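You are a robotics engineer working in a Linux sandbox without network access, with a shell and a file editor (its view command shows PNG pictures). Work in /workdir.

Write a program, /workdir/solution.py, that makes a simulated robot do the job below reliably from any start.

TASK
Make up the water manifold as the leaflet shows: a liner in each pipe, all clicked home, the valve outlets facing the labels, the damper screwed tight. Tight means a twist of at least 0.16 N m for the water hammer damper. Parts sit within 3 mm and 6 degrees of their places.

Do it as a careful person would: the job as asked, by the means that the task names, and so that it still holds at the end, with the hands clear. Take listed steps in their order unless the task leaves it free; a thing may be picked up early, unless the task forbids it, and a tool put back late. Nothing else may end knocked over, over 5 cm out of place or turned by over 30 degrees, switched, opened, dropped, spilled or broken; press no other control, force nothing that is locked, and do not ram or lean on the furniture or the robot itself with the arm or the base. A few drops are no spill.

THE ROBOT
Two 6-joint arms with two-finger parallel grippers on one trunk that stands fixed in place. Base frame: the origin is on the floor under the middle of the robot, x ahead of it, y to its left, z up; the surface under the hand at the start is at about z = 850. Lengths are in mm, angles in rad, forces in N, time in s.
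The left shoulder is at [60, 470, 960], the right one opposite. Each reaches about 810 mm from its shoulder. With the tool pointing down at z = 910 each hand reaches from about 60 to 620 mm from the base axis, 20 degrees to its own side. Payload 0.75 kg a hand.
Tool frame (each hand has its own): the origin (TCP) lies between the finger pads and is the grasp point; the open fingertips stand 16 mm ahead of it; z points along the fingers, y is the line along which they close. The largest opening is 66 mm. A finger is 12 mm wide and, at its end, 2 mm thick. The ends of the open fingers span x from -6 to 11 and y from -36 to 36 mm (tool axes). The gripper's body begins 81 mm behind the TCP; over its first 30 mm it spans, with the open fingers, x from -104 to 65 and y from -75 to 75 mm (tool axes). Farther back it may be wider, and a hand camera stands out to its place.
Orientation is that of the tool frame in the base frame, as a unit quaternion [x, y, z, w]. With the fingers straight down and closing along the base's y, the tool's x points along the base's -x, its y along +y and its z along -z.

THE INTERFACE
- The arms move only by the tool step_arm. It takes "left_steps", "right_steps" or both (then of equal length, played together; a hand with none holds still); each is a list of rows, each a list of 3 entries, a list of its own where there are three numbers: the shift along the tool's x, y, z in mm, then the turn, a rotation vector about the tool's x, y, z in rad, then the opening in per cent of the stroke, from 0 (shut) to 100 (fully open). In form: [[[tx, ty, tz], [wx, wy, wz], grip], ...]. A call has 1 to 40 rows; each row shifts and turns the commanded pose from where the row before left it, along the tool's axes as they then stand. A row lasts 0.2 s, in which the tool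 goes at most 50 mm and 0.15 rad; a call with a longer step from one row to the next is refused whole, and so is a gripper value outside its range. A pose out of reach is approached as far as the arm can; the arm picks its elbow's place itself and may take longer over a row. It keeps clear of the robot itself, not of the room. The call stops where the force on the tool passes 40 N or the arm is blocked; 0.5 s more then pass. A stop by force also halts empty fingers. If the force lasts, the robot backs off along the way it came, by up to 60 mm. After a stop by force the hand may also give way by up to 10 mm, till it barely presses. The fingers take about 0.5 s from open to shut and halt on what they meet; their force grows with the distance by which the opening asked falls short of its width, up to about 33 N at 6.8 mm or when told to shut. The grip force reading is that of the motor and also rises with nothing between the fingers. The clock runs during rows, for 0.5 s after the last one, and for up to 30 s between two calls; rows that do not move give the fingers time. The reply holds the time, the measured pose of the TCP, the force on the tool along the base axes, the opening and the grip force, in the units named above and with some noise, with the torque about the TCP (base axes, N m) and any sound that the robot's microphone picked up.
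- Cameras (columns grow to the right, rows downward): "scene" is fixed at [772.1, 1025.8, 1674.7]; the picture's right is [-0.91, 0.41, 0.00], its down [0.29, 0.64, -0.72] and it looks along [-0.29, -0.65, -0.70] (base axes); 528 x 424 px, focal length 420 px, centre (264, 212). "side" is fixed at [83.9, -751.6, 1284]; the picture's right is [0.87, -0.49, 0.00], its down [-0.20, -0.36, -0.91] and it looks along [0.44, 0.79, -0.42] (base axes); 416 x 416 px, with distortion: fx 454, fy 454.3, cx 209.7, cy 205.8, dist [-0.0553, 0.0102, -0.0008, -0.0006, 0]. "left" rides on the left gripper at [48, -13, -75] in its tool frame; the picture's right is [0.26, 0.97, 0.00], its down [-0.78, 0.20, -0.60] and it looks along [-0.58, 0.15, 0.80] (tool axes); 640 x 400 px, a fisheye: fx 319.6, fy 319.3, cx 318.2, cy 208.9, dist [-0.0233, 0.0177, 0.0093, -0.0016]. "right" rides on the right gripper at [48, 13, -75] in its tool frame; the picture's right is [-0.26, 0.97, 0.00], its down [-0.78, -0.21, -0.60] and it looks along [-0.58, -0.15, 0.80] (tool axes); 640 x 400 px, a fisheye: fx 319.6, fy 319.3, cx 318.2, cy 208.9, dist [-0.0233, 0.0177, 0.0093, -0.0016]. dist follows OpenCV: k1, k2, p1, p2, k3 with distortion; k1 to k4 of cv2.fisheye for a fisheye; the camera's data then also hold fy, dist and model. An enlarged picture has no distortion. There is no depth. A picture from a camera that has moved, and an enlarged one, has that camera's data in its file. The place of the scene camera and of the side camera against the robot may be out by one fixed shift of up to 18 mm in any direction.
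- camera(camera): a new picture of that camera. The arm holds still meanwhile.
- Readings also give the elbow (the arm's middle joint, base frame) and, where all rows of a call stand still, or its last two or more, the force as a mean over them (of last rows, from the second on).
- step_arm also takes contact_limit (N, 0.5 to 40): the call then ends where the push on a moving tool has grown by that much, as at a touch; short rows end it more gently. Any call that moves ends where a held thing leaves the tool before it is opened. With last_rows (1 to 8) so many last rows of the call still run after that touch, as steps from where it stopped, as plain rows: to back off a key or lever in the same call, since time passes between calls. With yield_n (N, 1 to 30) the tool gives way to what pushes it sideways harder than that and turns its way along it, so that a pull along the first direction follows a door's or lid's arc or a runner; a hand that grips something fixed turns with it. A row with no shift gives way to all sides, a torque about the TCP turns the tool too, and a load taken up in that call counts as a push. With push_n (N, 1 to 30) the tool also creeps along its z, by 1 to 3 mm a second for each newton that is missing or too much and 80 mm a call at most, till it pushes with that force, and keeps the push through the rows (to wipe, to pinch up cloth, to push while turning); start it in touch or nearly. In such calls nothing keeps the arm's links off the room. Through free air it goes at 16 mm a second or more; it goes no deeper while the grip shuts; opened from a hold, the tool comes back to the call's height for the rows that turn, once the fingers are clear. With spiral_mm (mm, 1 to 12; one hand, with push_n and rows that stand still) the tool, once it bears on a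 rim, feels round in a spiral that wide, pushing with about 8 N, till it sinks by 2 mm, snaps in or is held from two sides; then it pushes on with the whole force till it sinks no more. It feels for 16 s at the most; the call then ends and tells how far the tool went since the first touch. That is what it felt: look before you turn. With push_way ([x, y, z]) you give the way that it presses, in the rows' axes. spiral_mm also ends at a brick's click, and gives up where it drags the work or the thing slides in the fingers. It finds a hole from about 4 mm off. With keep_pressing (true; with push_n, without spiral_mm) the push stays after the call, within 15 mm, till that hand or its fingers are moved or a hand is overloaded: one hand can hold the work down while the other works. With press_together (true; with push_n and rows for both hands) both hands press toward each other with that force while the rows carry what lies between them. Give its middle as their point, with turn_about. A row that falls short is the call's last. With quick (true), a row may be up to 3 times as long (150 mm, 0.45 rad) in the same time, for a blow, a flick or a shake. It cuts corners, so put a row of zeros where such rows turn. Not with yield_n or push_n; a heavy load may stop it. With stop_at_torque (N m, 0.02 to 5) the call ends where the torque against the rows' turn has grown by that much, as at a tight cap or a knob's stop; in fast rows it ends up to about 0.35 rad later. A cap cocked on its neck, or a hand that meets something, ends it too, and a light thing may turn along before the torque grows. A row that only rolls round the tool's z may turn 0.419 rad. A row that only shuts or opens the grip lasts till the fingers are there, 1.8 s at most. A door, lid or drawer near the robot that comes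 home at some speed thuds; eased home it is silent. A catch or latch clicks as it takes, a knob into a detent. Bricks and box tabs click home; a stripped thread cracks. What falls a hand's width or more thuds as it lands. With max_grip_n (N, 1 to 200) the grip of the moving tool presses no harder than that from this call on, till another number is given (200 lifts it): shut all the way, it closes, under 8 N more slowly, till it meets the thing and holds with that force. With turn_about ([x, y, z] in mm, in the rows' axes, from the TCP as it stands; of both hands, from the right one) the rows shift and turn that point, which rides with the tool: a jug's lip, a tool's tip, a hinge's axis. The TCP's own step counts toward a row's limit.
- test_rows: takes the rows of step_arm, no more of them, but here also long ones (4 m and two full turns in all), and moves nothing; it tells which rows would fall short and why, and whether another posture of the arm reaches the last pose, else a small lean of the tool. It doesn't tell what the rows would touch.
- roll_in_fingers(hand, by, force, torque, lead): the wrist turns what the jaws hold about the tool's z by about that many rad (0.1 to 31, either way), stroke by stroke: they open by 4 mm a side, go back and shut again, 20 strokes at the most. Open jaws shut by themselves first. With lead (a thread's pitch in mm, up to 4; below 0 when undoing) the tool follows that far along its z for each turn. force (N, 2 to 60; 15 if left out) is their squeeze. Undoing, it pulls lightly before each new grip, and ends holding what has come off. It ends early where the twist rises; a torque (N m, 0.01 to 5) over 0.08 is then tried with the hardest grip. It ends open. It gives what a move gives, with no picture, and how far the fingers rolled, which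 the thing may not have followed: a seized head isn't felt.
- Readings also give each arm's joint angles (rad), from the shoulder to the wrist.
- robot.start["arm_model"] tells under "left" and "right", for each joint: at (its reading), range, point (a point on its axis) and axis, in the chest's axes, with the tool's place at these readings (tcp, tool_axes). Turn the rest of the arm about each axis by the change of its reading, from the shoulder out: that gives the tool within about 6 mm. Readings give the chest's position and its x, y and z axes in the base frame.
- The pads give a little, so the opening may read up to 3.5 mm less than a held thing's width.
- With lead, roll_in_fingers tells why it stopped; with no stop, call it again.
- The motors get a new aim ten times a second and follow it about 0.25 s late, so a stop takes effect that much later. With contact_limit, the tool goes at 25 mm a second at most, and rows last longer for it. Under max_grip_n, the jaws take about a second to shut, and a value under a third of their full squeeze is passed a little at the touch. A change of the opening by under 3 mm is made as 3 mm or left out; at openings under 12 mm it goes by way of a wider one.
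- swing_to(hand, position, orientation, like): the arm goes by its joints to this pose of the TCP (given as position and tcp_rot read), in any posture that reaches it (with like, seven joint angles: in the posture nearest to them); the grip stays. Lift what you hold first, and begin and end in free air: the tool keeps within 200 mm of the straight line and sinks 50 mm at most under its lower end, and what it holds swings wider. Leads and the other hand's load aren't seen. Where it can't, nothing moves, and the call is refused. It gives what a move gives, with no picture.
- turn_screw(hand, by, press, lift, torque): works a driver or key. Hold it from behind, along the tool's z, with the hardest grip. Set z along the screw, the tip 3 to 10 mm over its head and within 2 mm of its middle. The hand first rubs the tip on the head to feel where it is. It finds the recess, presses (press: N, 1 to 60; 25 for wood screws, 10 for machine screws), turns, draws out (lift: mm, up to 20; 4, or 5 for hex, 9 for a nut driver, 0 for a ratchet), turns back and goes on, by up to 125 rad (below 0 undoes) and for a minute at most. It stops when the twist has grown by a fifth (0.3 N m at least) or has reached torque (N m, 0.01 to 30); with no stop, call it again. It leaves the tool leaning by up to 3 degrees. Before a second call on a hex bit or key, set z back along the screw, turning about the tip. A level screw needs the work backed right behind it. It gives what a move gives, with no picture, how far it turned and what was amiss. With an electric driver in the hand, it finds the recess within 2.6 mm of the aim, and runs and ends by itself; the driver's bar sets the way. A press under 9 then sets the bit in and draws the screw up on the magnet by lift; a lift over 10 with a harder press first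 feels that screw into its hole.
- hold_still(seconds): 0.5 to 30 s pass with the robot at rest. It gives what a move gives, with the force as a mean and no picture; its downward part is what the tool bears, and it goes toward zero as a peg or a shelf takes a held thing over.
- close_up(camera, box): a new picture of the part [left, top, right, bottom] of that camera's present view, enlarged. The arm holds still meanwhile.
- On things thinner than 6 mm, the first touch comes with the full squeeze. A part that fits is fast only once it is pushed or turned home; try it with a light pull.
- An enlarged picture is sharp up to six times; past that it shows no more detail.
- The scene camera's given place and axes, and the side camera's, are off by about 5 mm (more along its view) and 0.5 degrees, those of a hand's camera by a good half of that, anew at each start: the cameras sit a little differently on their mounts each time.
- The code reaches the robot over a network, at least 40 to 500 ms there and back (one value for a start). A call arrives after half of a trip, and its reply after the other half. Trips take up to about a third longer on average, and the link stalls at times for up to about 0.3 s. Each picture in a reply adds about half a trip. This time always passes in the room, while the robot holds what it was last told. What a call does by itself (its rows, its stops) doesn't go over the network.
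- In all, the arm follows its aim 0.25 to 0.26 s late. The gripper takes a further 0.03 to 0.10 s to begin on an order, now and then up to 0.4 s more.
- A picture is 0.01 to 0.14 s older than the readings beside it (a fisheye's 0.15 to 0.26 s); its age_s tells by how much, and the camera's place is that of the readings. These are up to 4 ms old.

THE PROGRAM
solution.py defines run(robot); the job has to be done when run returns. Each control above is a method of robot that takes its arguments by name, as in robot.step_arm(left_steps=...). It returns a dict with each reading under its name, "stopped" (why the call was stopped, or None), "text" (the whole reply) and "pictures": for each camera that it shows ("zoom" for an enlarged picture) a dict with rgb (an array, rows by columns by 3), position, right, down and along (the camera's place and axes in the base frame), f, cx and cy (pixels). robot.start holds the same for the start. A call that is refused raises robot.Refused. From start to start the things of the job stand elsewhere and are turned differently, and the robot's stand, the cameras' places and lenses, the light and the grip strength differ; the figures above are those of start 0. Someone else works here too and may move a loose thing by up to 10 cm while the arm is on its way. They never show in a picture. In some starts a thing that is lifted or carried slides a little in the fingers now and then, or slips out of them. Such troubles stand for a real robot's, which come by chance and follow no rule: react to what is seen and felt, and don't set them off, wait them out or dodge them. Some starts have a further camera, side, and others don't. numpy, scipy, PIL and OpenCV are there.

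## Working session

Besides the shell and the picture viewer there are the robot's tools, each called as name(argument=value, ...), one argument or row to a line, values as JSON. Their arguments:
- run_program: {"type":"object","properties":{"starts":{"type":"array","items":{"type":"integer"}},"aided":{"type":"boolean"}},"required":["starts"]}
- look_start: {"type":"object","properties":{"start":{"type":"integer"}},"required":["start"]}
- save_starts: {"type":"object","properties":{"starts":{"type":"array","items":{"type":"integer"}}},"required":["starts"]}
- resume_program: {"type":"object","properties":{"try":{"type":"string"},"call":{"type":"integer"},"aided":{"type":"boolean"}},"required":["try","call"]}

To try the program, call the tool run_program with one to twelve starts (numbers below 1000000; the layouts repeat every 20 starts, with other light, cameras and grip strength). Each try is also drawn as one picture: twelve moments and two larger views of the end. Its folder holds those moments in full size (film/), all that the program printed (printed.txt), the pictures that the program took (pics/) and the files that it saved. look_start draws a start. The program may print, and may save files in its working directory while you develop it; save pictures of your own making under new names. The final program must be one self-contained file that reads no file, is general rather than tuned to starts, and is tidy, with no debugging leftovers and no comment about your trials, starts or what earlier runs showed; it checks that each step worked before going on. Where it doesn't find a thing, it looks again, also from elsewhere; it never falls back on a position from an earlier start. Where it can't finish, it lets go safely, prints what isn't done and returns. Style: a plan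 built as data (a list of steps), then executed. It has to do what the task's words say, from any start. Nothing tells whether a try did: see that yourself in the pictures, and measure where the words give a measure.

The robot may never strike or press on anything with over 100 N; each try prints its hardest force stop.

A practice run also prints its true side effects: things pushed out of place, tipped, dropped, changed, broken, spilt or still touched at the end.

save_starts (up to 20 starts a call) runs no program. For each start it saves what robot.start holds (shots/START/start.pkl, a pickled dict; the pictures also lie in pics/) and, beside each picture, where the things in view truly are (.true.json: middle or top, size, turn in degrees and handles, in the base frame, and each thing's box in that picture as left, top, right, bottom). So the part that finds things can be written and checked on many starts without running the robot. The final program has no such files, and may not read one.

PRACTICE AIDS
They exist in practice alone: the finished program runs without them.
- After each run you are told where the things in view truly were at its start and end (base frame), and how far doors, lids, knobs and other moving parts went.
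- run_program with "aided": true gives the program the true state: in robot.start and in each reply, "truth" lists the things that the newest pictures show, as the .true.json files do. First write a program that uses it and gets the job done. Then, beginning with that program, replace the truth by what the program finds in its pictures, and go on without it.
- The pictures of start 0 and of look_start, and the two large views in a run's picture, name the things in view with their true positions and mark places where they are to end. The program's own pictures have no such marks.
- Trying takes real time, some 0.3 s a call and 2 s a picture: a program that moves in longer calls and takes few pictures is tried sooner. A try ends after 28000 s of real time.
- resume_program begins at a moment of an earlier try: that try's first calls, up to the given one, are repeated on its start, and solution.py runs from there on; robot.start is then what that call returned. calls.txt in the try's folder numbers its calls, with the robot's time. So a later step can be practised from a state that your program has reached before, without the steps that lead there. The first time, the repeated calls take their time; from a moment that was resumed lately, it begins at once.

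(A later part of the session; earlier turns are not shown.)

View /workdir/v/m.png

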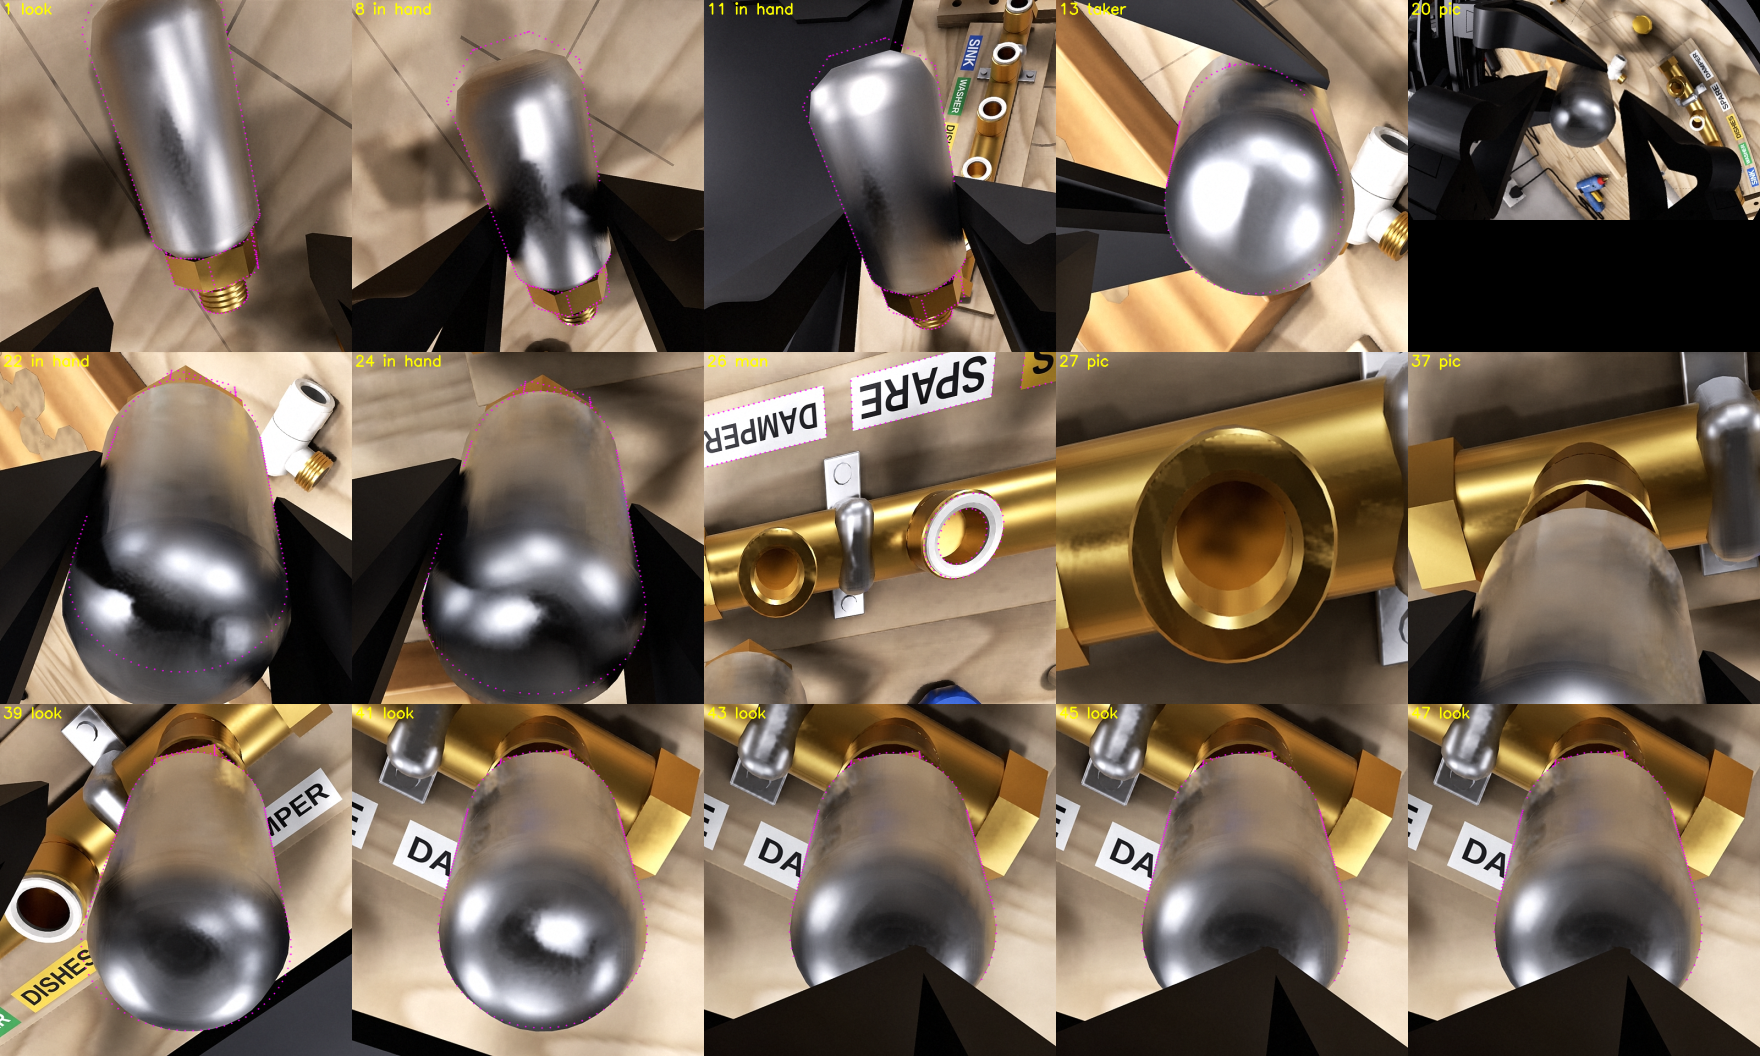

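```bash
cd /workdir; wc -l src/*.py dev/*.py; cat src/a_geometry.py src/b_view.py
```

```text
  161 src/a_geometry.py
  202 src/b_view.py
  254 src/c_shapes.py
   69 src/d_bench.py
  148 src/e_arm.py
   47 src/f_calibration.py
   51 src/g_finding.py
  140 src/h_workshop.py
   24 dev/an1.py
   34 dev/an2.py
   41 dev/cal1.py
  136 dev/exp.py
   20 dev/fing.py
   30 dev/geo1.py
   42 dev/geo2.py
   20 dev/geo3.py
   10 dev/geo4.py
   41 dev/geo5.py
   11 dev/geo6.py
   28 dev/kin.py
   57 dev/lib.py
   14 dev/mont.py
   24 dev/ortho.py
   18 dev/prof.py
   76 dev/sfm.py
   14 dev/show.py
   17 dev/t1.py
   10 dev/t_ik.py
   62 dev/x.py
 1801 total
import itertools
import math
from dataclasses import dataclass, field

import cv2
import numpy as np
from scipy.optimize import least_squares
from scipy.spatial.transform import Rotation

# ---------------------------------------------------------------- geometry

X, Y, Z = np.eye(3)
DEG = math.pi / 180
DOWN = np.diag([-1.0, 1.0, -1.0])       # tool axes with the fingers straight down


class Trouble(Exception):
    """A step did not work; the caller may look again and retry."""


def vec(*values):
    return np.array(values, float)


def unit(v):
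    return v / np.maximum(np.linalg.norm(v, axis=-1, keepdims=True), 1e-12)


def norm(v):
    return float(np.linalg.norm(v))


def turn(rotvec):
    return cv2.Rodrigues(np.asarray(rotvec, float))[0]


def rotvec(rotation):
    return Rotation.from_matrix(rotation).as_rotvec()


def turn_onto(a, b):
    """The smallest rotation that takes direction a to direction b."""
    axis = np.cross(a, b)
    return turn(unit(axis) * math.atan2(norm(axis), a @ b))


def angle(a, b):
    return math.atan2(norm(np.cross(a, b)), a @ b)


def heading(v):
    return math.atan2(v[1], v[0])


def wrap(a):
    return (a + math.pi) % (2 * math.pi) - math.pi


def frame(rotation=None, origin=(0, 0, 0)):
    pose = np.eye(4)
    if rotation is not None:
        pose[:3, :3] = rotation
    pose[:3, 3] = origin
    return pose


def inverse(pose):
    return frame(pose[:3, :3].T, -pose[:3, :3].T @ pose[:3, 3])


def carry(pose, points):
    return np.asarray(points, float) @ pose[:3, :3].T + pose[:3, 3]


def shifted(pose, shift):
    return frame(pose[:3, :3], pose[:3, 3] + shift)


def from_twist(twist):
    return frame(turn(twist[:3]), twist[3:])


def to_twist(pose):
    return np.r_[rotvec(pose[:3, :3]), pose[:3, 3]]


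def blend(a, b, share):
    """The pose that lies the given share of the way from a to b."""
    return a @ from_twist(to_twist(inverse(a) @ b) * share)


def circle(middle, radius, count=12):
    around = np.arange(count) * 2 * math.pi / count
    return middle + radius * np.c_[np.cos(around), np.sin(around), 0 * around]


class Chain:
    """One arm's six joints, as the robot describes them."""

    JOINTS = [0, 1, 3, 4, 5, 6]

    def __init__(self, start, side):
        model = start["arm_model"][side]
        chest = frame(np.array(start["chest axes"]).T, start["chest position"])
        self.home = np.array(model["at"])[self.JOINTS]
        self.low, self.high = np.array(model["range"])[self.JOINTS].T
        self.points = carry(chest, np.array(model["point"])[self.JOINTS])
        self.axes = unit(np.array(model["axis"])[self.JOINTS] @ chest[:3, :3].T)
        axes = Rotation.from_matrix(chest[:3, :3] @ np.array(model["tool_axes"]).T).as_matrix()
        self.tool = frame(axes, carry(chest, model["tcp"]))

    def links(self, joints):
        """The tool's pose, and each joint's axis and a point on it."""
        rotation, shift = np.eye(3), np.zeros(3)
        axes, points = np.empty((6, 3)), np.empty((6, 3))
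        for i in range(6):
            axes[i], points[i] = rotation @ self.axes[i], rotation @ self.points[i] + shift
            rotation = rotation @ turn(self.axes[i] * (joints[i] - self.home[i]))
            shift = points[i] - rotation @ self.points[i]
        return frame(rotation, shift) @ self.tool, axes, points

    def pose(self, joints):
        return self.links(joints)[0]

    def solve(self, goal, joints):
        """Joint angles near the given ones that reach the goal, or None."""
        joints = np.array(joints, float)
        for _ in range(40):
            pose, axes, points = self.links(joints)
            error = np.r_[(goal[:3, 3] - pose[:3, 3]) / 200, rotvec(goal[:3, :3] @ pose[:3, :3].T)]
            if norm(error) < 1e-4:
                return joints
            jacobian = np.r_[np.cross(axes, pose[:3, 3] - points).T / 200, axes.T]
            step = np.linalg.solve(jacobian.T @ jacobian + 1e-4 * np.eye(6), jacobian.T @ error)
            joints = np.clip(joints + step / max(1, np.abs(step).max() / 0.4), self.low, self.high)
        return None

    def guess(self, goal):
        """Joint angles that reach the goal with the elbow up and the wrist bent downward, or None."""
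        shoulder, elbow, wrist = self.points[[1, 2, 4]]
        upper, fore = norm(elbow - shoulder), norm(wrist - elbow)
        now, then = wrist - shoulder, carry(goal @ inverse(self.tool), wrist) - shoulder
        if not 120 < norm(then) < upper + fore - 0.5:
            return None

        def bend(span):
            return math.acos((span ** 2 - upper ** 2 - fore ** 2) / (2 * upper * fore))

        def lean(v):
            return math.atan2(math.hypot(*v[:2]), v[2]) - math.asin(fore * math.sin(bend(norm(v))) / norm(v))

        joints = self.home + (wrap(heading(then) - heading(now)) * self.axes[0, 2], lean(then) - lean(now),
                              bend(norm(then)) - bend(norm(now)), 0, 0, 0)
        pose, axes, points = self.links(joints)
        onward = unit(points[4] - points[3])
        joints[3] += math.atan2(np.cross(pose[:3, 2], goal[:3, 2]) @ axes[3],
                                np.cross(pose[:3, 2], onward) @ np.cross(goal[:3, 2], onward))
        joints[4] += angle(onward, goal[:3, 2]) - angle(onward, pose[:3, 2])
        pose, axes, _ = self.links(joints)
        joints[5] += math.atan2(np.cross(pose[:3, 0], goal[:3, 0]) @ axes[5], pose[:3, 0] @ goal[:3, 0])
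        return wrap(joints)


# ---------------------------------------------------------------- pictures

EDGE_HALF = 0.04        # tone step a pixel at which an edge counts by half


class View:
    """A picture with its lens and the camera's pose (x right, y down, z along)."""

    def __init__(self, picture, pose=None):
        self.rgb = picture["rgb"]
        self.focal = vec(picture["f"], picture.get("fy", picture["f"]))
        self.middle = vec(picture["cx"], picture["cy"]) - 0.5
        self.fisheye = picture["dist"] if picture.get("model") == "fisheye" else None
        axes = np.c_[picture["right"], picture["down"], picture["along"]]
        self.told = frame(Rotation.from_matrix(axes).as_matrix(), picture["position"])
        self.pose = self.told if pose is None else pose
        self.size = vec(self.rgb.shape[1], self.rgb.shape[0])
        self.hand = None        # (tool pose, opening) of the hand that carries the camera
        self.screens = []       # things that hide what is behind them, as (shape, pose)
        self.blurred = {}

    @property
    def eye(self):
        return self.pose[:3, 3]

    def tones(self, step=1):
        """Log brightness and two log colour ratios, smoothed for reading every step pixels."""
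        if step not in self.blurred:
            logs = np.log(cv2.GaussianBlur(self.rgb.astype(np.float32), (0, 0), 0.7 * step) + 25)
            red, green, blue = np.moveaxis(logs, 2, 0)
            self.blurred[step] = np.dstack([logs.mean(2), 2.5 * (red - green), 2.5 * ((red + green) / 2 - blue)])
        return self.blurred[step]

    def bend(self, theta):
        k, square = self.fisheye, theta ** 2
        return 1 + square * (k[0] + square * (k[1] + square * (k[2] + square * k[3])))

    def project(self, points):
        local = (np.asarray(points, float) - self.eye) @ self.pose[:3, :3]
        if self.fisheye is None:
            scale = 1 / np.maximum(local[..., 2], 1e-3)
        else:
            radius = np.maximum(np.hypot(local[..., 0], local[..., 1]), 1e-9)
            theta = np.minimum(np.arctan2(radius, local[..., 2]), 1.5)
            scale = theta * self.bend(theta) / radius
        return local[..., :2] * scale[..., None] * self.focal + self.middle

    def rays(self, pixels):
        flat = (np.asarray(pixels, float) - self.middle) / self.focal
        if self.fisheye is not None:
            bent = np.maximum(np.linalg.norm(flat, axis=-1), 1e-9)
            theta = bent
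            for _ in range(6):
                theta = bent / self.bend(theta)
            flat = flat * (np.tan(theta) / bent)[..., None]
        return unit(np.concatenate([flat, np.ones_like(flat[..., :1])], -1)) @ self.pose[:3, :3].T

    def on_level(self, pixels, height):
        rays = self.rays(pixels)
        return self.eye + rays * ((height - self.eye[2]) / np.minimum(rays[..., 2], -1e-3))[..., None]

    def shows(self, pixels, margin=2):
        return np.all((pixels >= margin) & (pixels <= self.size - 1 - margin), axis=-1)

    def sees(self, points):
        """Which points are in the picture and not behind the hand's own fingers."""
        seen = self.shows(self.project(points), 3)
        if self.hand is not None:
            back = inverse(self.hand[0])
            seen &= ~behind_fingers(carry(back, self.eye), carry(back, points), self.hand[1])
        for shape, pose in self.screens:
            seen &= ~shape.hides(carry(inverse(pose), points), carry(inverse(pose), self.eye))
        return seen

    def scale_at(self, point):
        """Pixels to the millimetre at that point."""
        across = unit(np.cross(point - self.eye, self.pose[:3, 0]))
        return norm(self.project(point + across) - self.project(point))

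    def read(self, pixels, step=1):
        grid = np.asarray(pixels, np.float32).reshape(len(pixels), -1, 2)
        values = cv2.remap(self.tones(step), grid, None, cv2.INTER_LINEAR, borderMode=cv2.BORDER_REPLICATE)
        return values.reshape(np.shape(pixels)[:-1] + (3,))


def edge_strength(slope, cues):
    """How much of an edge each tone slope is; a cue's direction says what is expected, its length how surely."""
    size = np.linalg.norm(slope, axis=-1)
    sure = np.linalg.norm(cues, axis=1)[:, None]
    return np.maximum(size * (1 - sure) + np.einsum("nkc,nc->nk", slope, cues), 0)


def edge_weight(strength):
    return strength ** 2 / (strength ** 2 + EDGE_HALF ** 2) * (1 + np.minimum(strength, 0.2) / 0.2) / 2


class Outline:
    """The edges that a shape at some pose should show in one view."""

    def __init__(self, view, shape, pose):
        points, tangents, outwards, cues = shape.edges(carry(inverse(pose), view.eye))
        keep = view.sees(carry(pose, points))
        self.view, self.points, self.cues = view, points[keep], cues[keep]
        world = carry(pose, self.points)
        self.pixels = view.project(world)
        self.slopes = np.stack([view.project(world + 0.1 * axis) - self.pixels for axis in pose[:3, :3].T], 2) / 0.1
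        normals = unit(np.einsum("nij,nj->ni", self.slopes, tangents[keep]))[:, ::-1] * (-1, 1)
        facing = np.einsum("ni,nij,nj->n", normals, self.slopes, outwards[keep])
        self.normals = normals * np.where(facing < 0, -1, 1)[:, None]

    def jacobian(self, directions):
        """How the edge points move along the given picture directions under a twist of the shape."""
        gradient = np.einsum("ni,nij->nj", np.broadcast_to(directions, self.pixels.shape), self.slopes)
        return np.c_[np.cross(self.points, gradient), gradient]

    def best_shift(self, reach, step):
        """The shift in the picture, up to reach pixels, that lays the outline on most edges."""
        count = math.ceil(reach / step)
        shifts = np.mgrid[-count:count + 1, -count:count + 1].reshape(2, -1).T * float(step)
        shifts = shifts[np.linalg.norm(shifts, axis=1) <= reach + step / 2]
        some = slice(None, None, 1 + len(self.pixels) // 200)
        places, across = self.pixels[some, None] + shifts, self.normals[some, None] * step
        slope = (self.view.read(places + across, step) - self.view.read(places - across, step)) / 2
        score = edge_weight(edge_strength(slope, self.cues[some])).mean(0)
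        return shifts[np.argmax(score * (1 - 0.1 * np.linalg.norm(shifts, axis=1) / reach))]

    def edges_near(self, reach, step):
        """For each sample, the few strongest edges along its normal: offsets and weights."""
        count = math.ceil(reach / step) + 2
        offsets = np.arange(-count, count + 1.0) * step
        line = self.pixels[:, None] + self.normals[:, None] * offsets[:, None]
        along = self.normals[:, None, ::-1] * (1.5, -1.5) * step
        tones = sum(self.view.read(line + k * along, step) for k in (-1, 0, 1)) / 3
        strength = edge_strength((tones[:, 2:] - tones[:, :-2]) / 2, self.cues)
        before, here, after = strength[:, :-2], strength[:, 1:-1], strength[:, 2:]
        place = offsets[2:-2] + step * np.clip((after - before) / (2 * (2 * here - before - after) + 1e-9), -0.5, 0.5)
        weight = ((here > before) & (here >= after)) * edge_weight(here)
        best = np.argsort(-weight, axis=1)[:, :4]
        return np.take_along_axis(place, best, 1), np.take_along_axis(weight, best, 1)


@dataclass
class Fit:
    pose: np.ndarray
    support: float = 0.0    # share of the expected edges that were found
    count: int = 0          # edge samples in view
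    information: np.ndarray = field(default_factory=lambda: np.zeros((6, 6)))


def spread(turns, shifts, axes=None):
    """Inverse covariance of a twist from its spreads (degrees, mm) about and along the given axes."""
    weights = 1 / np.r_[np.broadcast_to(turns, 3) * DEG, np.broadcast_to(shifts, 3)] ** 2
    basis = np.kron(np.eye(2), np.eye(3) if axes is None else axes)
    return basis @ np.diag(weights) @ basis.T


def reading_step(pixels):
    return 2 ** int(np.clip(round(math.log2(max(pixels, 1))), 0, 4))


def fit_edges(views, shape, pose, prior, reach=0.0, slack=1.5, anchor=None):
    """Move the shape from the given pose till its edges lie on the pictures' edges.

    prior is the inverse covariance of a twist about the anchor pose, in the shape's frame. The shape is first
    sought up to reach mm sideways in the first view; after that its edges may be slack mm off.
    """
    anchor = pose if anchor is None else anchor
    scales = [view.scale_at(carry(pose, shape.middle)) for view in views]
    if reach:
        outline = Outline(views[0], shape, pose)
        if len(outline.points) < 10:
            return Fit(pose)
        shift = outline.best_shift(reach * scales[0], reading_step(max(reach / 9, slack / 2) * scales[0]))
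        jacobian = np.r_[outline.jacobian(vec(1, 0)), outline.jacobian(vec(0, 1))]
        goal = np.repeat(shift, len(outline.points))
        weight = 100 / len(goal)
        pose = pose @ from_twist(np.linalg.solve(weight * jacobian.T @ jacobian + prior, weight * jacobian.T @ goal))
    result = Fit(pose)
    for level in list(np.geomspace(slack, 0.25, math.ceil(math.log2(slack / 0.25)) + 1)) + [0.2]:
        terms = []
        for view, scale in zip(views, scales):
            outline, width = Outline(view, shape, pose), max(level * scale, 0.9)
            if len(outline.points) >= 6:
                place, weight = outline.edges_near(2.5 * width + 1, reading_step(width / 1.5))
                terms.append((outline.jacobian(outline.normals) / width, place / width, weight))
        if not terms:
            return Fit(pose)
        jacobian, place, weight = (np.concatenate(part) for part in zip(*terms))
        gone, step = to_twist(inverse(anchor) @ pose), np.zeros(6)
        for _ in range(5):
            pull = weight * np.exp(-0.5 * (place - (jacobian @ step)[:, None]) ** 2)
            total = pull.sum(1)
            trust = total / (total + 0.15) * np.minimum(total, 1) / 2
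            goal = (pull * place).sum(1) / (total + 1e-9)
            information = jacobian.T @ (jacobian * trust[:, None])
            step = np.linalg.solve(information + prior, jacobian.T @ (trust * goal) - prior @ gone)
        pose = pose @ from_twist(step)
        found = (np.minimum(2.5 * weight, 1) * np.exp(-0.5 * ((place - (jacobian @ step)[:, None]) / 1.4) ** 2)).max(1)
        result = Fit(pose, float(found.mean()), len(found), information)
    return result
```

```bash
cd /workdir; cat src/c_shapes.py src/d_bench.py src/e_arm.py
```

```text
# ---------------------------------------------------------------- shapes

# Tone of each material (see View.tones) against that of the bench's wood, and how far it can be relied on.
MATERIALS = {
    "wood": (vec(0, 0, 0), 1.0),
    "white": (vec(0.25, -0.25, -0.5), 1.0),
    "grey": (vec(-0.45, -0.3, -0.6), 0.9),
    "steel": (vec(-0.1, -0.3, -0.6), 0.6),
    "mirror": (vec(-0.3, 0, 0), 0.2),
    "brass": (vec(-0.3, 0.4, 1.6), 0.8),
    "dark": (vec(-1.2, -0.3, -0.5), 0.9),
    "bore": (vec(-0.8, 0.7, 1.2), 0.8),
    "red": (vec(-0.5, 2.6, 0.6), 1.0),
    "blue": (vec(-0.4, -1.8, -2.6), 1.0),
    "green": (vec(-0.4, -2.4, -0.6), 1.0),
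    "yellow": (vec(-0.1, 0, 1.5), 1.0),
}


def cue(inner, outer):
    """What an edge from one material to another should look like; outer None is any background."""
    if outer is None:
        return 0.4 * cue(inner, "wood")
    (first, a), (second, b) = MATERIALS[inner], MATERIALS[outer]
    return unit(second - first) * min(a, b)


class Turned:
    """A solid of revolution. Its profile runs (height, radius, material from there on) from foot to top."""

    def __init__(self, profile, place=np.eye(4), rough=()):
        self.place = place
        self.height, self.radius = np.array([p[:2] for p in profile], float).T
        self.materials = [p[2] for p in profile[:-1]]
        self.rough = set(rough)     # faces that are not truly round and give no outline
        self.normals = unit(np.c_[np.diff(self.height), -np.diff(self.radius)])     # (radial, axial)

    def blocks(self, points, eye):
        """Whether the solid lies between each point and the eye (both in the part's frame)."""
        back = inverse(self.place)
        p, d = carry(back, points)[:, None], unit(carry(back, eye) - carry(back, points))[:, None]
        z0, z1, r0, r1 = self.height[:-1], self.height[1:], self.radius[:-1], self.radius[1:]
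        flat = np.abs(z1 - z0) < 1e-6
        slope = (r1 - r0) / np.where(flat, 1, z1 - z0)
        here, rate = r0 + slope * (p[..., 2] - z0), slope * d[..., 2]
        a = (d[..., :2] ** 2).sum(-1) - rate ** 2
        b = (p[..., :2] * d[..., :2]).sum(-1) - here * rate
        root = b ** 2 - a * ((p[..., :2] ** 2).sum(-1) - here ** 2)
        hit = np.zeros(root.shape, bool)
        for sign in (-1, 1):
            t = (-b + sign * np.sqrt(np.maximum(root, 0))) / np.where(np.abs(a) < 1e-9, 1e-9, a)
            z = p[..., 2] + t * d[..., 2]
            hit |= ~flat & (root > 0) & (t > 0) & ((z - z0) * (z - z1) < 0)
        t = (z0 - p[..., 2]) / np.where(np.abs(d[..., 2]) < 1e-9, 1e-9, d[..., 2])
        reach = np.linalg.norm(p[..., :2] + t[..., None] * d[..., :2], axis=-1)
        return (hit | flat & (t > 0) & ((reach - r0) * (reach - r1) < 0)).any(1)

    def edges(self, eye, behind, pitch):
        """Outline and material borders as seen from the eye, hidden or not, with a lift off the surface."""
        eye = carry(inverse(self.place), eye)
        rows = []
        for i, (radial, axial) in enumerate(self.normals):
            z0, z1, r0, r1 = *self.height[i:i + 2], *self.radius[i:i + 2]
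            cosine = (radial * r0 + axial * (z0 - eye[2])) / (radial * math.hypot(*eye[:2]) + 1e-9)
            if i in self.rough or radial < 0.1 or abs(cosine) >= 1:
                continue
            count = int(math.hypot(z1 - z0, r1 - r0) / pitch)
            share = (np.arange(count)[:, None] + 0.5) / max(count, 1)
            for sign in (-1, 1):
                a = heading(eye) + sign * math.acos(cosine)
                out = vec(math.cos(a), math.sin(a), 0)
                line, normal = out * (r1 - r0) + Z * (z1 - z0), out * radial + Z * axial
                rows.append(np.c_[out * r0 + Z * z0 + share * line,
                                  np.tile(np.r_[line, normal, cue(self.materials[i], behind), normal], (count, 1))])
        for i in range(1, len(self.normals)):
            if i in self.rough or i - 1 in self.rough:
                continue
            a = np.arange(0.05, 2 * math.pi, pitch / self.radius[i])
            out = np.c_[np.cos(a), np.sin(a), 0 * a]
            ring = out * self.radius[i] + Z * self.height[i]
            lower, upper = (out * n[0] + Z * n[1] for n in self.normals[i - 1:i + 1])
            sight = unit(eye - ring)
            front, then = (lower * sight).sum(1) > 0.03, (upper * sight).sum(1) > 0.03
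            before, after = self.materials[i - 1:i + 1]
            onward = np.cross(upper + lower, np.cross(Z, out))
            hollow = min(self.normals[i - 1][0], self.normals[i][0]) < -0.1
            convex = self.normals[i - 1][0] * self.normals[i][1] - self.normals[i - 1][1] * self.normals[i][0] > 0
            cases = [(front & then & (before != after), onward, cue(before, after)),
                     (front & ~then & convex, upper + lower, cue(before, after if hollow else behind)),
                     (~front & then & convex, upper + lower, cue(after, before if hollow else behind))]
            for keep, outward, look in cases:
                rows.append(np.c_[ring, np.cross(Z, out), outward, np.tile(look, (len(a), 1)), unit(upper + lower)][keep])
        rows = np.vstack(rows)
        axes = self.place[:3, :3].T
        return carry(self.place, rows[:, :3]), rows[:, 3:6] @ axes, rows[:, 6:9] @ axes, rows[:, 9:12], rows[:, 12:] @ axes

    def skin(self, pitch):
        """Points spread over the surface, with their normals and materials."""
        points, normals, names = [], [], []
        for i, (radial, axial) in enumerate(self.normals):
            z0, z1, r0, r1 = *self.height[i:i + 2], *self.radius[i:i + 2]
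            count = round(math.hypot(z1 - z0, r1 - r0) / pitch)
            for share in (np.arange(count) + 0.5) / max(count, 1):
                r = r0 + share * (r1 - r0)
                a = np.arange(0, 2 * math.pi, pitch / r)
                out = np.c_[np.cos(a), np.sin(a), 0 * a]
                points.append(out * r + Z * (z0 + share * (z1 - z0)))
                normals.append(out * radial + Z * axial)
                names += [self.materials[i]] * len(a)
        return carry(self.place, np.vstack(points)), np.vstack(normals) @ self.place[:3, :3].T, np.array(names)


class Nut:
    """A brass hexagon between two heights, with a corner toward +x."""

    def __init__(self, low, high, corner):
        self.low, self.high = low, high
        a = np.arange(6) * math.pi / 3
        self.corners = np.c_[np.cos(a), np.sin(a), 0 * a] * corner
        self.faces = np.c_[np.cos(a + math.pi / 6), np.sin(a + math.pi / 6), 0 * a]
        self.planes = np.r_[np.c_[self.faces, np.full(6, corner * math.cos(math.pi / 6))],
                            [(0, 0, 1, high), (0, 0, -1, -low)]]

    def blocks(self, points, eye):
        return crosses(self.planes, eye, points)

    def edges(self, eye, behind, pitch):
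        rows = []
        front = self.planes[:, :3] @ eye > self.planes[:, 3]
        for i in range(6):
            low, high, onward = self.corners[i] + Z * self.low, self.corners[i] + Z * self.high, self.corners[(i + 1) % 6] - self.corners[i]
            for start, line, other in ((low, high - low, (i - 1) % 6), (high, onward, 6), (low, onward, 7)):
                if front[i] or front[other]:
                    lift = unit(self.planes[i, :3] + self.planes[other, :3])
                    look = cue("brass", behind) if front[i] != front[other] else np.zeros(3)
                    share = np.linspace(0.1, 0.9, int(norm(line) / pitch))[:, None]
                    rows.append(np.c_[start + share * line, np.tile(np.r_[line, lift, look, lift], (len(share), 1))])
        return np.split(np.vstack(rows), 5, axis=1)

    def skin(self, pitch):
        u, v = np.mgrid[0.1:1:0.2, self.low + pitch / 2:self.high:pitch].reshape(2, -1, 1)
        points = [self.corners[i] * (1 - u) + self.corners[(i + 1) % 6] * u + Z * v for i in range(6)]
        return np.vstack(points), np.repeat(self.faces, len(u), 0), np.full(6 * len(u), "brass")


def crosses(planes, eye, points):
    """Whether the line from the eye to each point passes through the convex solid n . p <= d."""
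    rate = (points - eye) @ planes[:, :3].T
    t = (planes[:, 3] - planes[:, :3] @ eye) / np.where(np.abs(rate) < 1e-9, 1e-9, rate)
    return np.where(rate < 0, t, 0).max(1, initial=0) < np.where(rate >= 0, t, 1).min(1, initial=1)


class Shape:
    """Solids of revolution in one frame: the origin is the middle of the foot, z points to the top."""

    def __init__(self, *solids, behind="wood", pitch=1.3):
        self.solids, self.behind, self.pitch = solids, behind, pitch
        self.length, self.radius = solids[0].height.max(), solids[0].radius.max()
        self.middle = Z * self.length / 2
        self.skin = [np.concatenate(part) for part in zip(*(s.skin(1.6) for s in solids))]

    def aloft(self):
        """The same shape against an unknown background."""
        return Shape(*self.solids, behind=None, pitch=self.pitch)

    def hides(self, points, eye):
        return np.any([solid.blocks(points, eye) for solid in self.solids], axis=0)

    def edges(self, eye):
        parts = zip(*(solid.edges(eye, self.behind, self.pitch) for solid in self.solids))
        points, tangents, outwards, cues, lifts = (np.concatenate(part) for part in parts)
        seen = ~self.hides(points + 0.08 * lifts, eye)
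        return points[seen], tangents[seen], outwards[seen], cues[seen]


FINGERTIP = 16.0
# A finger as planes (n, d) with n . p <= d inside, in tool axes with y counted outward from the pad.
FINGER = np.array([(0, 0, 1, 17.2), (0, -1, -0.07, -0.1), (0, 1, 0.47, 10.0), (0, 1, 0, 27.5),
                   (-1, 0, 0.42, 12.0), (1, 0, 0.33, 13.6), (0, 0, -1, 72.0)])


def behind_fingers(eye, points, opening):
    """Whether a finger lies between the eye and each point (tool axes)."""
    return np.any([crosses(FINGER, eye * (1, sign, 1) - Y * opening / 2, points * (1, sign, 1) - Y * opening / 2)
                   for sign in (1, -1)], axis=0)


def pipe_shape(length, colour, rim):
    return Shape(Turned([(0, 0, "dark"), (0, 5.6, rim), (0, 6.9, colour), (0.6, 7.5, colour), (21.7, 7.5, "dark"),
                         (23.1, 7.5, colour), (length - 0.6, 7.5, colour), (length, 6.9, rim), (length, 5.6, "dark"),
                         (length, 0, None)]), pitch=1.0)


def wheel_shape(colour):
    return Shape(Turned([(0, 0, "dark"), (0, 3.4, colour), (0, 8, colour), (10, 8, colour), (10, 14.5, colour),
                         (11.7, 16.45, colour), (20.8, 16.45, colour), (22.7, 15.2, colour), (22.7, 0, None)]))


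SOCKET = [(20, 0, "dark"), (20, 7.65, "dark"), (1.2, 7.65, "white"), (0, 9.2, "white"), (0, 12.3, "white"),
          (3, 12.9, "white"), (14, 12.9, "white"), (17, 12.4, "white")]
OUTLET_HEIGHT = 34.8
SHAPES = {
    "damper": Shape(Turned([(0, 0, "brass"), (0, 6.3, "brass"), (1, 7.3, "brass"), (11.9, 7.3, "brass"),
                            (21.9, 7.3, "brass"), (21.9, 12.25, "steel"), (25.5, 15.3, "steel"), (75.4, 15.3, "steel"),
                            (79.4, 11, "steel"), (82.8, 6.3, "steel"), (82.8, 0, None)]), Nut(11.9, 21.9, 14)),
    "short pipe": pipe_shape(84, "grey", "white"),
    "long pipe": pipe_shape(128, "grey", "white"),
    "pipe stub": pipe_shape(58, "red", "red"),
    "liner": Shape(Turned([(0, 0, "mirror"), (0, 4.4, "mirror"), (1.6, 5.25, "mirror"), (25, 5.25, "mirror"),
                           (25, 7.05, "mirror"), (26.7, 7.05, "steel"), (26.7, 4.25, "dark"), (26.7, 0, None)]), pitch=0.8),
    "stop end": Shape(Turned(SOCKET + [(27.9, 12.4, "white"), (31.9, 8.8, "white"), (31.9, 0, None)])),
    "valve": Shape(Turned(SOCKET + [(45.9, 12.4, "white"), (49.9, 8.8, "white"), (49.9, 3.2, "brass"),
                                    (59.8, 3.2, "brass"), (61.3, 2.2, "brass"), (61.3, 0, None)]),
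                   Turned([(8, 0, "white"), (8, 8.45, "white"), (19.3, 8.45, "brass"), (19.3, 10.3, "brass"),
                           (29.2, 10.3, "brass"), (29.2, 6.5, "dark"), (29.2, 0, None)],
                          frame(turn(Y * math.pi / 2), Z * OUTLET_HEIGHT))),
    "blue wheel": wheel_shape("blue"),
    "green wheel": wheel_shape("green"),
    "yellow wheel": wheel_shape("yellow"),
}

PORT_PITCH = 60.0
PORT_TOP = 75.0
LABEL_AT = vec(-44.0, 0, 18.2)
LABEL_HALF = vec(7.5, 25.0, 0)
PORTS = {"sink": 2, "washer": 1, "dishes": 0, "spare": -1, "damper": -2}
LABEL_COLOURS = {"sink": "blue", "washer": "green", "dishes": "yellow", "spare": "white", "damper": "white"}


class Manifold:
    """The labels and port mouths. The origin is on the bench under the middle port, the labels lie toward -x."""

    middle = vec(-20, 0, 45)

    def __init__(self):
        rows = []
        for name, index in PORTS.items():
            for across, along, count in ((X, Y, 24), (-X, Y, 24), (Y, X, 8), (-Y, X, 8)):
                share = np.linspace(-0.9, 0.9, count)[:, None]
                points = LABEL_AT + Y * index * PORT_PITCH + (across + along * share) * LABEL_HALF
                rows.append(np.c_[points, np.tile(np.r_[along, across, cue(LABEL_COLOURS[name], "wood")], (count, 1))])
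        self.labels = np.vstack(rows)
        collet = [(60, 12.5, "brass"), (72, 12.5, "brass"), (72, 11.55, "white"), (75, 11.55, "white"),
                  (75, 9.2, "white"), (73.8, 7.65, "white"), (72, 7.65, "bore"), (60, 7.65, None)]
        self.collet = Shape(Turned(collet, rough=[0]), behind=None, pitch=1.8)

    def edges(self, eye):
        parts = [np.split(self.labels, 4, axis=1)]
        for index in (2, 1, 0, -1):
            points, *rest = self.collet.edges(eye - Y * index * PORT_PITCH)
            parts.append([points + Y * index * PORT_PITCH, *rest])
        return [np.concatenate(part) for part in zip(*parts)]


# ---------------------------------------------------------------- what stands in the way

def box_points(low, high, pitch):
    """Points on the faces of a box."""
    grid = np.stack(np.meshgrid(*(np.linspace(a, b, max(2, round((b - a) / pitch) + 1)) for a, b in zip(low, high))), -1)
    points = grid.reshape(-1, 3)
    return points[((points == low) | (points == high)).any(1)]


def finger_points():
    rows = []
    for z in (16, 12, 8, 4, 0, -5, -10, -16, -22, -30, -38, -46, -56, -68):
        back = FINGERTIP - z
        for x in np.linspace(max(-3.5 - 0.42 * back, -30), min(7 + 0.3 * back, 27), 3 + int(back) // 14):
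            rows += [(x, y, z) for y in np.linspace(0.07 * back, min(1 + 0.47 * back, 26), 2 + int(back) // 25)]
    return np.array(rows)


FINGER_POINTS = finger_points()
BODY_POINTS = np.vstack([box_points((-42, -78, -100), (28, 78, -72), 11),      # rail
                         box_points((38, -28, -94), (65, 28, -68), 10),        # camera
                         box_points((-122, -26, -140), (-42, 26, -94), 13),    # bracket opposite the camera
                         box_points((-40, -36, -230), (28, 36, -100), 24)])    # wrist


def hand_points(opening):
    finger = FINGER_POINTS + Y * opening / 2
    return np.vstack([finger, finger * (1, -1, 1), BODY_POINTS])


class Relief:
    """How high things stand over each spot of the bench."""

    CELL = 2.0
    CORNER = vec(-100, -900)

    def __init__(self, level):
        self.level = level
        self.heights = np.full((550, 950), level, np.float32)

    def copy(self):
        other = Relief(self.level)
        other.heights = self.heights.copy()
        return other

    def cells(self, points):
        index = np.rint((np.asarray(points)[..., :2] - self.CORNER) / self.CELL).astype(int)
        return np.clip(index[..., 0], 0, 549), np.clip(index[..., 1], 0, 949)

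    def add_points(self, points):
        np.maximum.at(self.heights, self.cells(points), points[:, 2].astype(np.float32))

    def add_slab(self, corners, top, outside=False):
        mask = np.zeros(self.heights.shape, np.uint8)
        cv2.fillPoly(mask, [np.c_[self.cells(corners)[::-1]].astype(np.int32)], 1)
        covered = (mask > 0) != outside
        self.heights[covered] = np.maximum(self.heights[covered], top)

    def grown(self, margin):
        """The relief with everything wider by the margin."""
        other, size = Relief(self.level), 2 * round(margin / self.CELL) + 1
        other.heights = cv2.dilate(self.heights, cv2.getStructuringElement(cv2.MORPH_ELLIPSE, (size, size)))
        return other

    def gap(self, points):
        """The least height of the points over what is under them."""
        return float((points[..., 2] - self.heights[self.cells(points)]).min())


# ---------------------------------------------------------------- one arm

STROKE = 66.0
STILL = [0.0, 0.0, 0.0]


class Arm:
    """An arm with its camera. Poses are true ones: the readings corrected by the calibration."""

    def __init__(self, robot, side, readings):
        self.robot, self.side, self.readings = robot, side, readings
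        self.chain = Chain(robot.start, side)
        self.offsets = np.zeros(6)      # true joint angles less the read ones
        self.twist = np.zeros(6)        # true seat of the camera against the told one
        self.lens = robot.start["pictures"][side]
        self.seat = inverse(self.told) @ View(self.lens).told
        self.grip = 100.0
        self.wood = None                # tone of the bench in this camera
        self.held = None

    def read(self, name):
        return self.readings[f"{self.side}_{name}"]

    def call(self, control, **arguments):
        reply = getattr(self.robot, control)(**arguments)
        self.readings.update({k: v for k, v in reply.items() if k != "pictures"})
        return reply

    @property
    def told(self):
        return frame(Rotation.from_quat(self.read("tcp_rot")).as_matrix(), self.read("position"))

    @property
    def told_joints(self):
        return np.array(self.read("joint angles"))[Chain.JOINTS]

    @property
    def joints(self):
        return self.told_joints + self.offsets

    @property
    def pose(self):
        return self.correction(self.told_joints) @ self.told

    @property
    def opening(self):
        return self.read("opening")

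    @property
    def mount(self):
        return self.seat @ from_twist(self.twist)

    def load_points(self):
        return [] if self.held is None else [carry(self.held.seat, self.held.shape.skin[0][::7])]

    def correction(self, told_joints):
        return self.chain.pose(told_joints + self.offsets) @ inverse(self.chain.pose(told_joints))

    def reach(self, goal):
        """Joint angles for the goal with the elbow up and the wrist bent, clear of the joints' ends, or None."""
        joints = self.chain.guess(goal)
        if joints is None or not self.comfortable(joints):
            return None
        return joints

    def comfortable(self, joints):
        inside = np.all((joints > self.chain.low + 0.12) & (joints < self.chain.high - 0.12))
        return bool(inside and joints[2] > 0.33 and joints[4] > 0.22)

    # -- pictures

    def lens_view(self, tool=None):
        """The wide view's geometry with the tool at the given pose."""
        view = View(self.lens, (self.pose if tool is None else tool) @ self.mount)
        view.hand = (view.pose @ inverse(self.mount), self.opening)
        return view

    def place_view(self, view):
        view.pose = self.correction(view.joints) @ view.told @ from_twist(self.twist)
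        view.hand = (view.pose @ inverse(self.mount), view.opening)
        return view

    def picture(self, points=None, border=0.0):
        """A wide picture, or an enlarged one of the given points and border mm around them."""
        if points is None:
            picture = self.call("camera", camera=self.side)["pictures"][self.side]
        else:
            lens = self.lens_view()
            pixels = lens.project(points)
            border = max(border * lens.scale_at(np.mean(points, 0)), 24 - np.ptp(pixels, axis=0).max() / 2)
            low = np.clip(pixels.min(0) - border, 0, lens.size - 40)
            high = np.clip(pixels.max(0) + border, low + 40, lens.size)
            picture = self.call("close_up", camera=self.side, box=[int(v) for v in (*low, *high)])["pictures"]["zoom"]
        view = View(picture)
        view.arm, view.joints, view.opening = self, self.told_joints, self.opening
        return self.place_view(view)

    # -- motion

    def play(self, rows, **options):
        """Send rows (twists of the tool); the reply of the last call made."""
        steps = [[row[3:].tolist(), row[:3].tolist(), self.grip] for row in rows]
        for first in range(0, len(steps), 40):
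            reply = self.call("step_arm", **{f"{self.side}_steps": steps[first:first + 40]}, **options)
            if reply["stopped"]:
                break
        return reply

    def rows_through(self, waypoints, speed=45.0):
        """Rows that take the arm by its joints through the waypoints, starting and ending gently."""
        here, joints = self.told, self.told_joints
        error = here @ inverse(self.chain.pose(joints))
        path = [joints] + [w - self.offsets for w in waypoints]
        dense = np.vstack([np.linspace(a, b, 2 + int(np.abs(b - a).max() / 0.02))[:-1] for a, b in zip(path, path[1:])] + [path[-1]])
        poses = [error @ self.chain.pose(q) for q in dense]
        steps = np.array([to_twist(inverse(a) @ b) for a, b in zip(poses, poses[1:])])
        effort = np.maximum(np.linalg.norm(steps[:, 3:], axis=1) / speed, np.linalg.norm(steps[:, :3], axis=1) / 0.135)
        along = np.r_[0, np.cumsum(effort + 1e-9)]
        count = math.ceil(along[-1] + (1 if along[-1] > 1 else 0))
        shares = np.r_[0.5, np.ones(count - 2), 0.5] if count > 2 else np.ones(count)
        marks = np.cumsum(shares) / shares.sum() * along[-1]
        stops = [here] + [error @ self.chain.pose([np.interp(m, along, column) for column in dense.T]) for m in marks]
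        return [to_twist(inverse(a) @ b) for a, b in zip(stops, stops[1:])]

    def follow(self, waypoints, speed=45.0, rest=1, **options):
        return self.play(self.rows_through(waypoints, speed) + [np.zeros(6)] * rest, **options)

    def line_to(self, goal):
        """Waypoints along the straight line to the goal, or None where it leaves the arm's reach."""
        start, joints, waypoints = self.pose, self.joints, []
        for share in np.linspace(0, 1, 2 + int(norm(goal[:3, 3] - start[:3, 3]) / 12))[1:]:
            joints = self.chain.solve(blend(start, goal, share), joints)
            if joints is None:
                return None
            waypoints.append(joints)
        return waypoints

    def glide(self, goal, speed=25.0, rest=1, **options):
        waypoints = self.line_to(goal)
        if waypoints is None:
            raise Trouble("out of reach")
        return self.follow(waypoints, speed, rest, **options)

    def set_opening(self, width, **options):
        self.grip = float(np.clip(100 * width / STROKE, 0, 100))
        return self.play([np.zeros(6)], **options)
```

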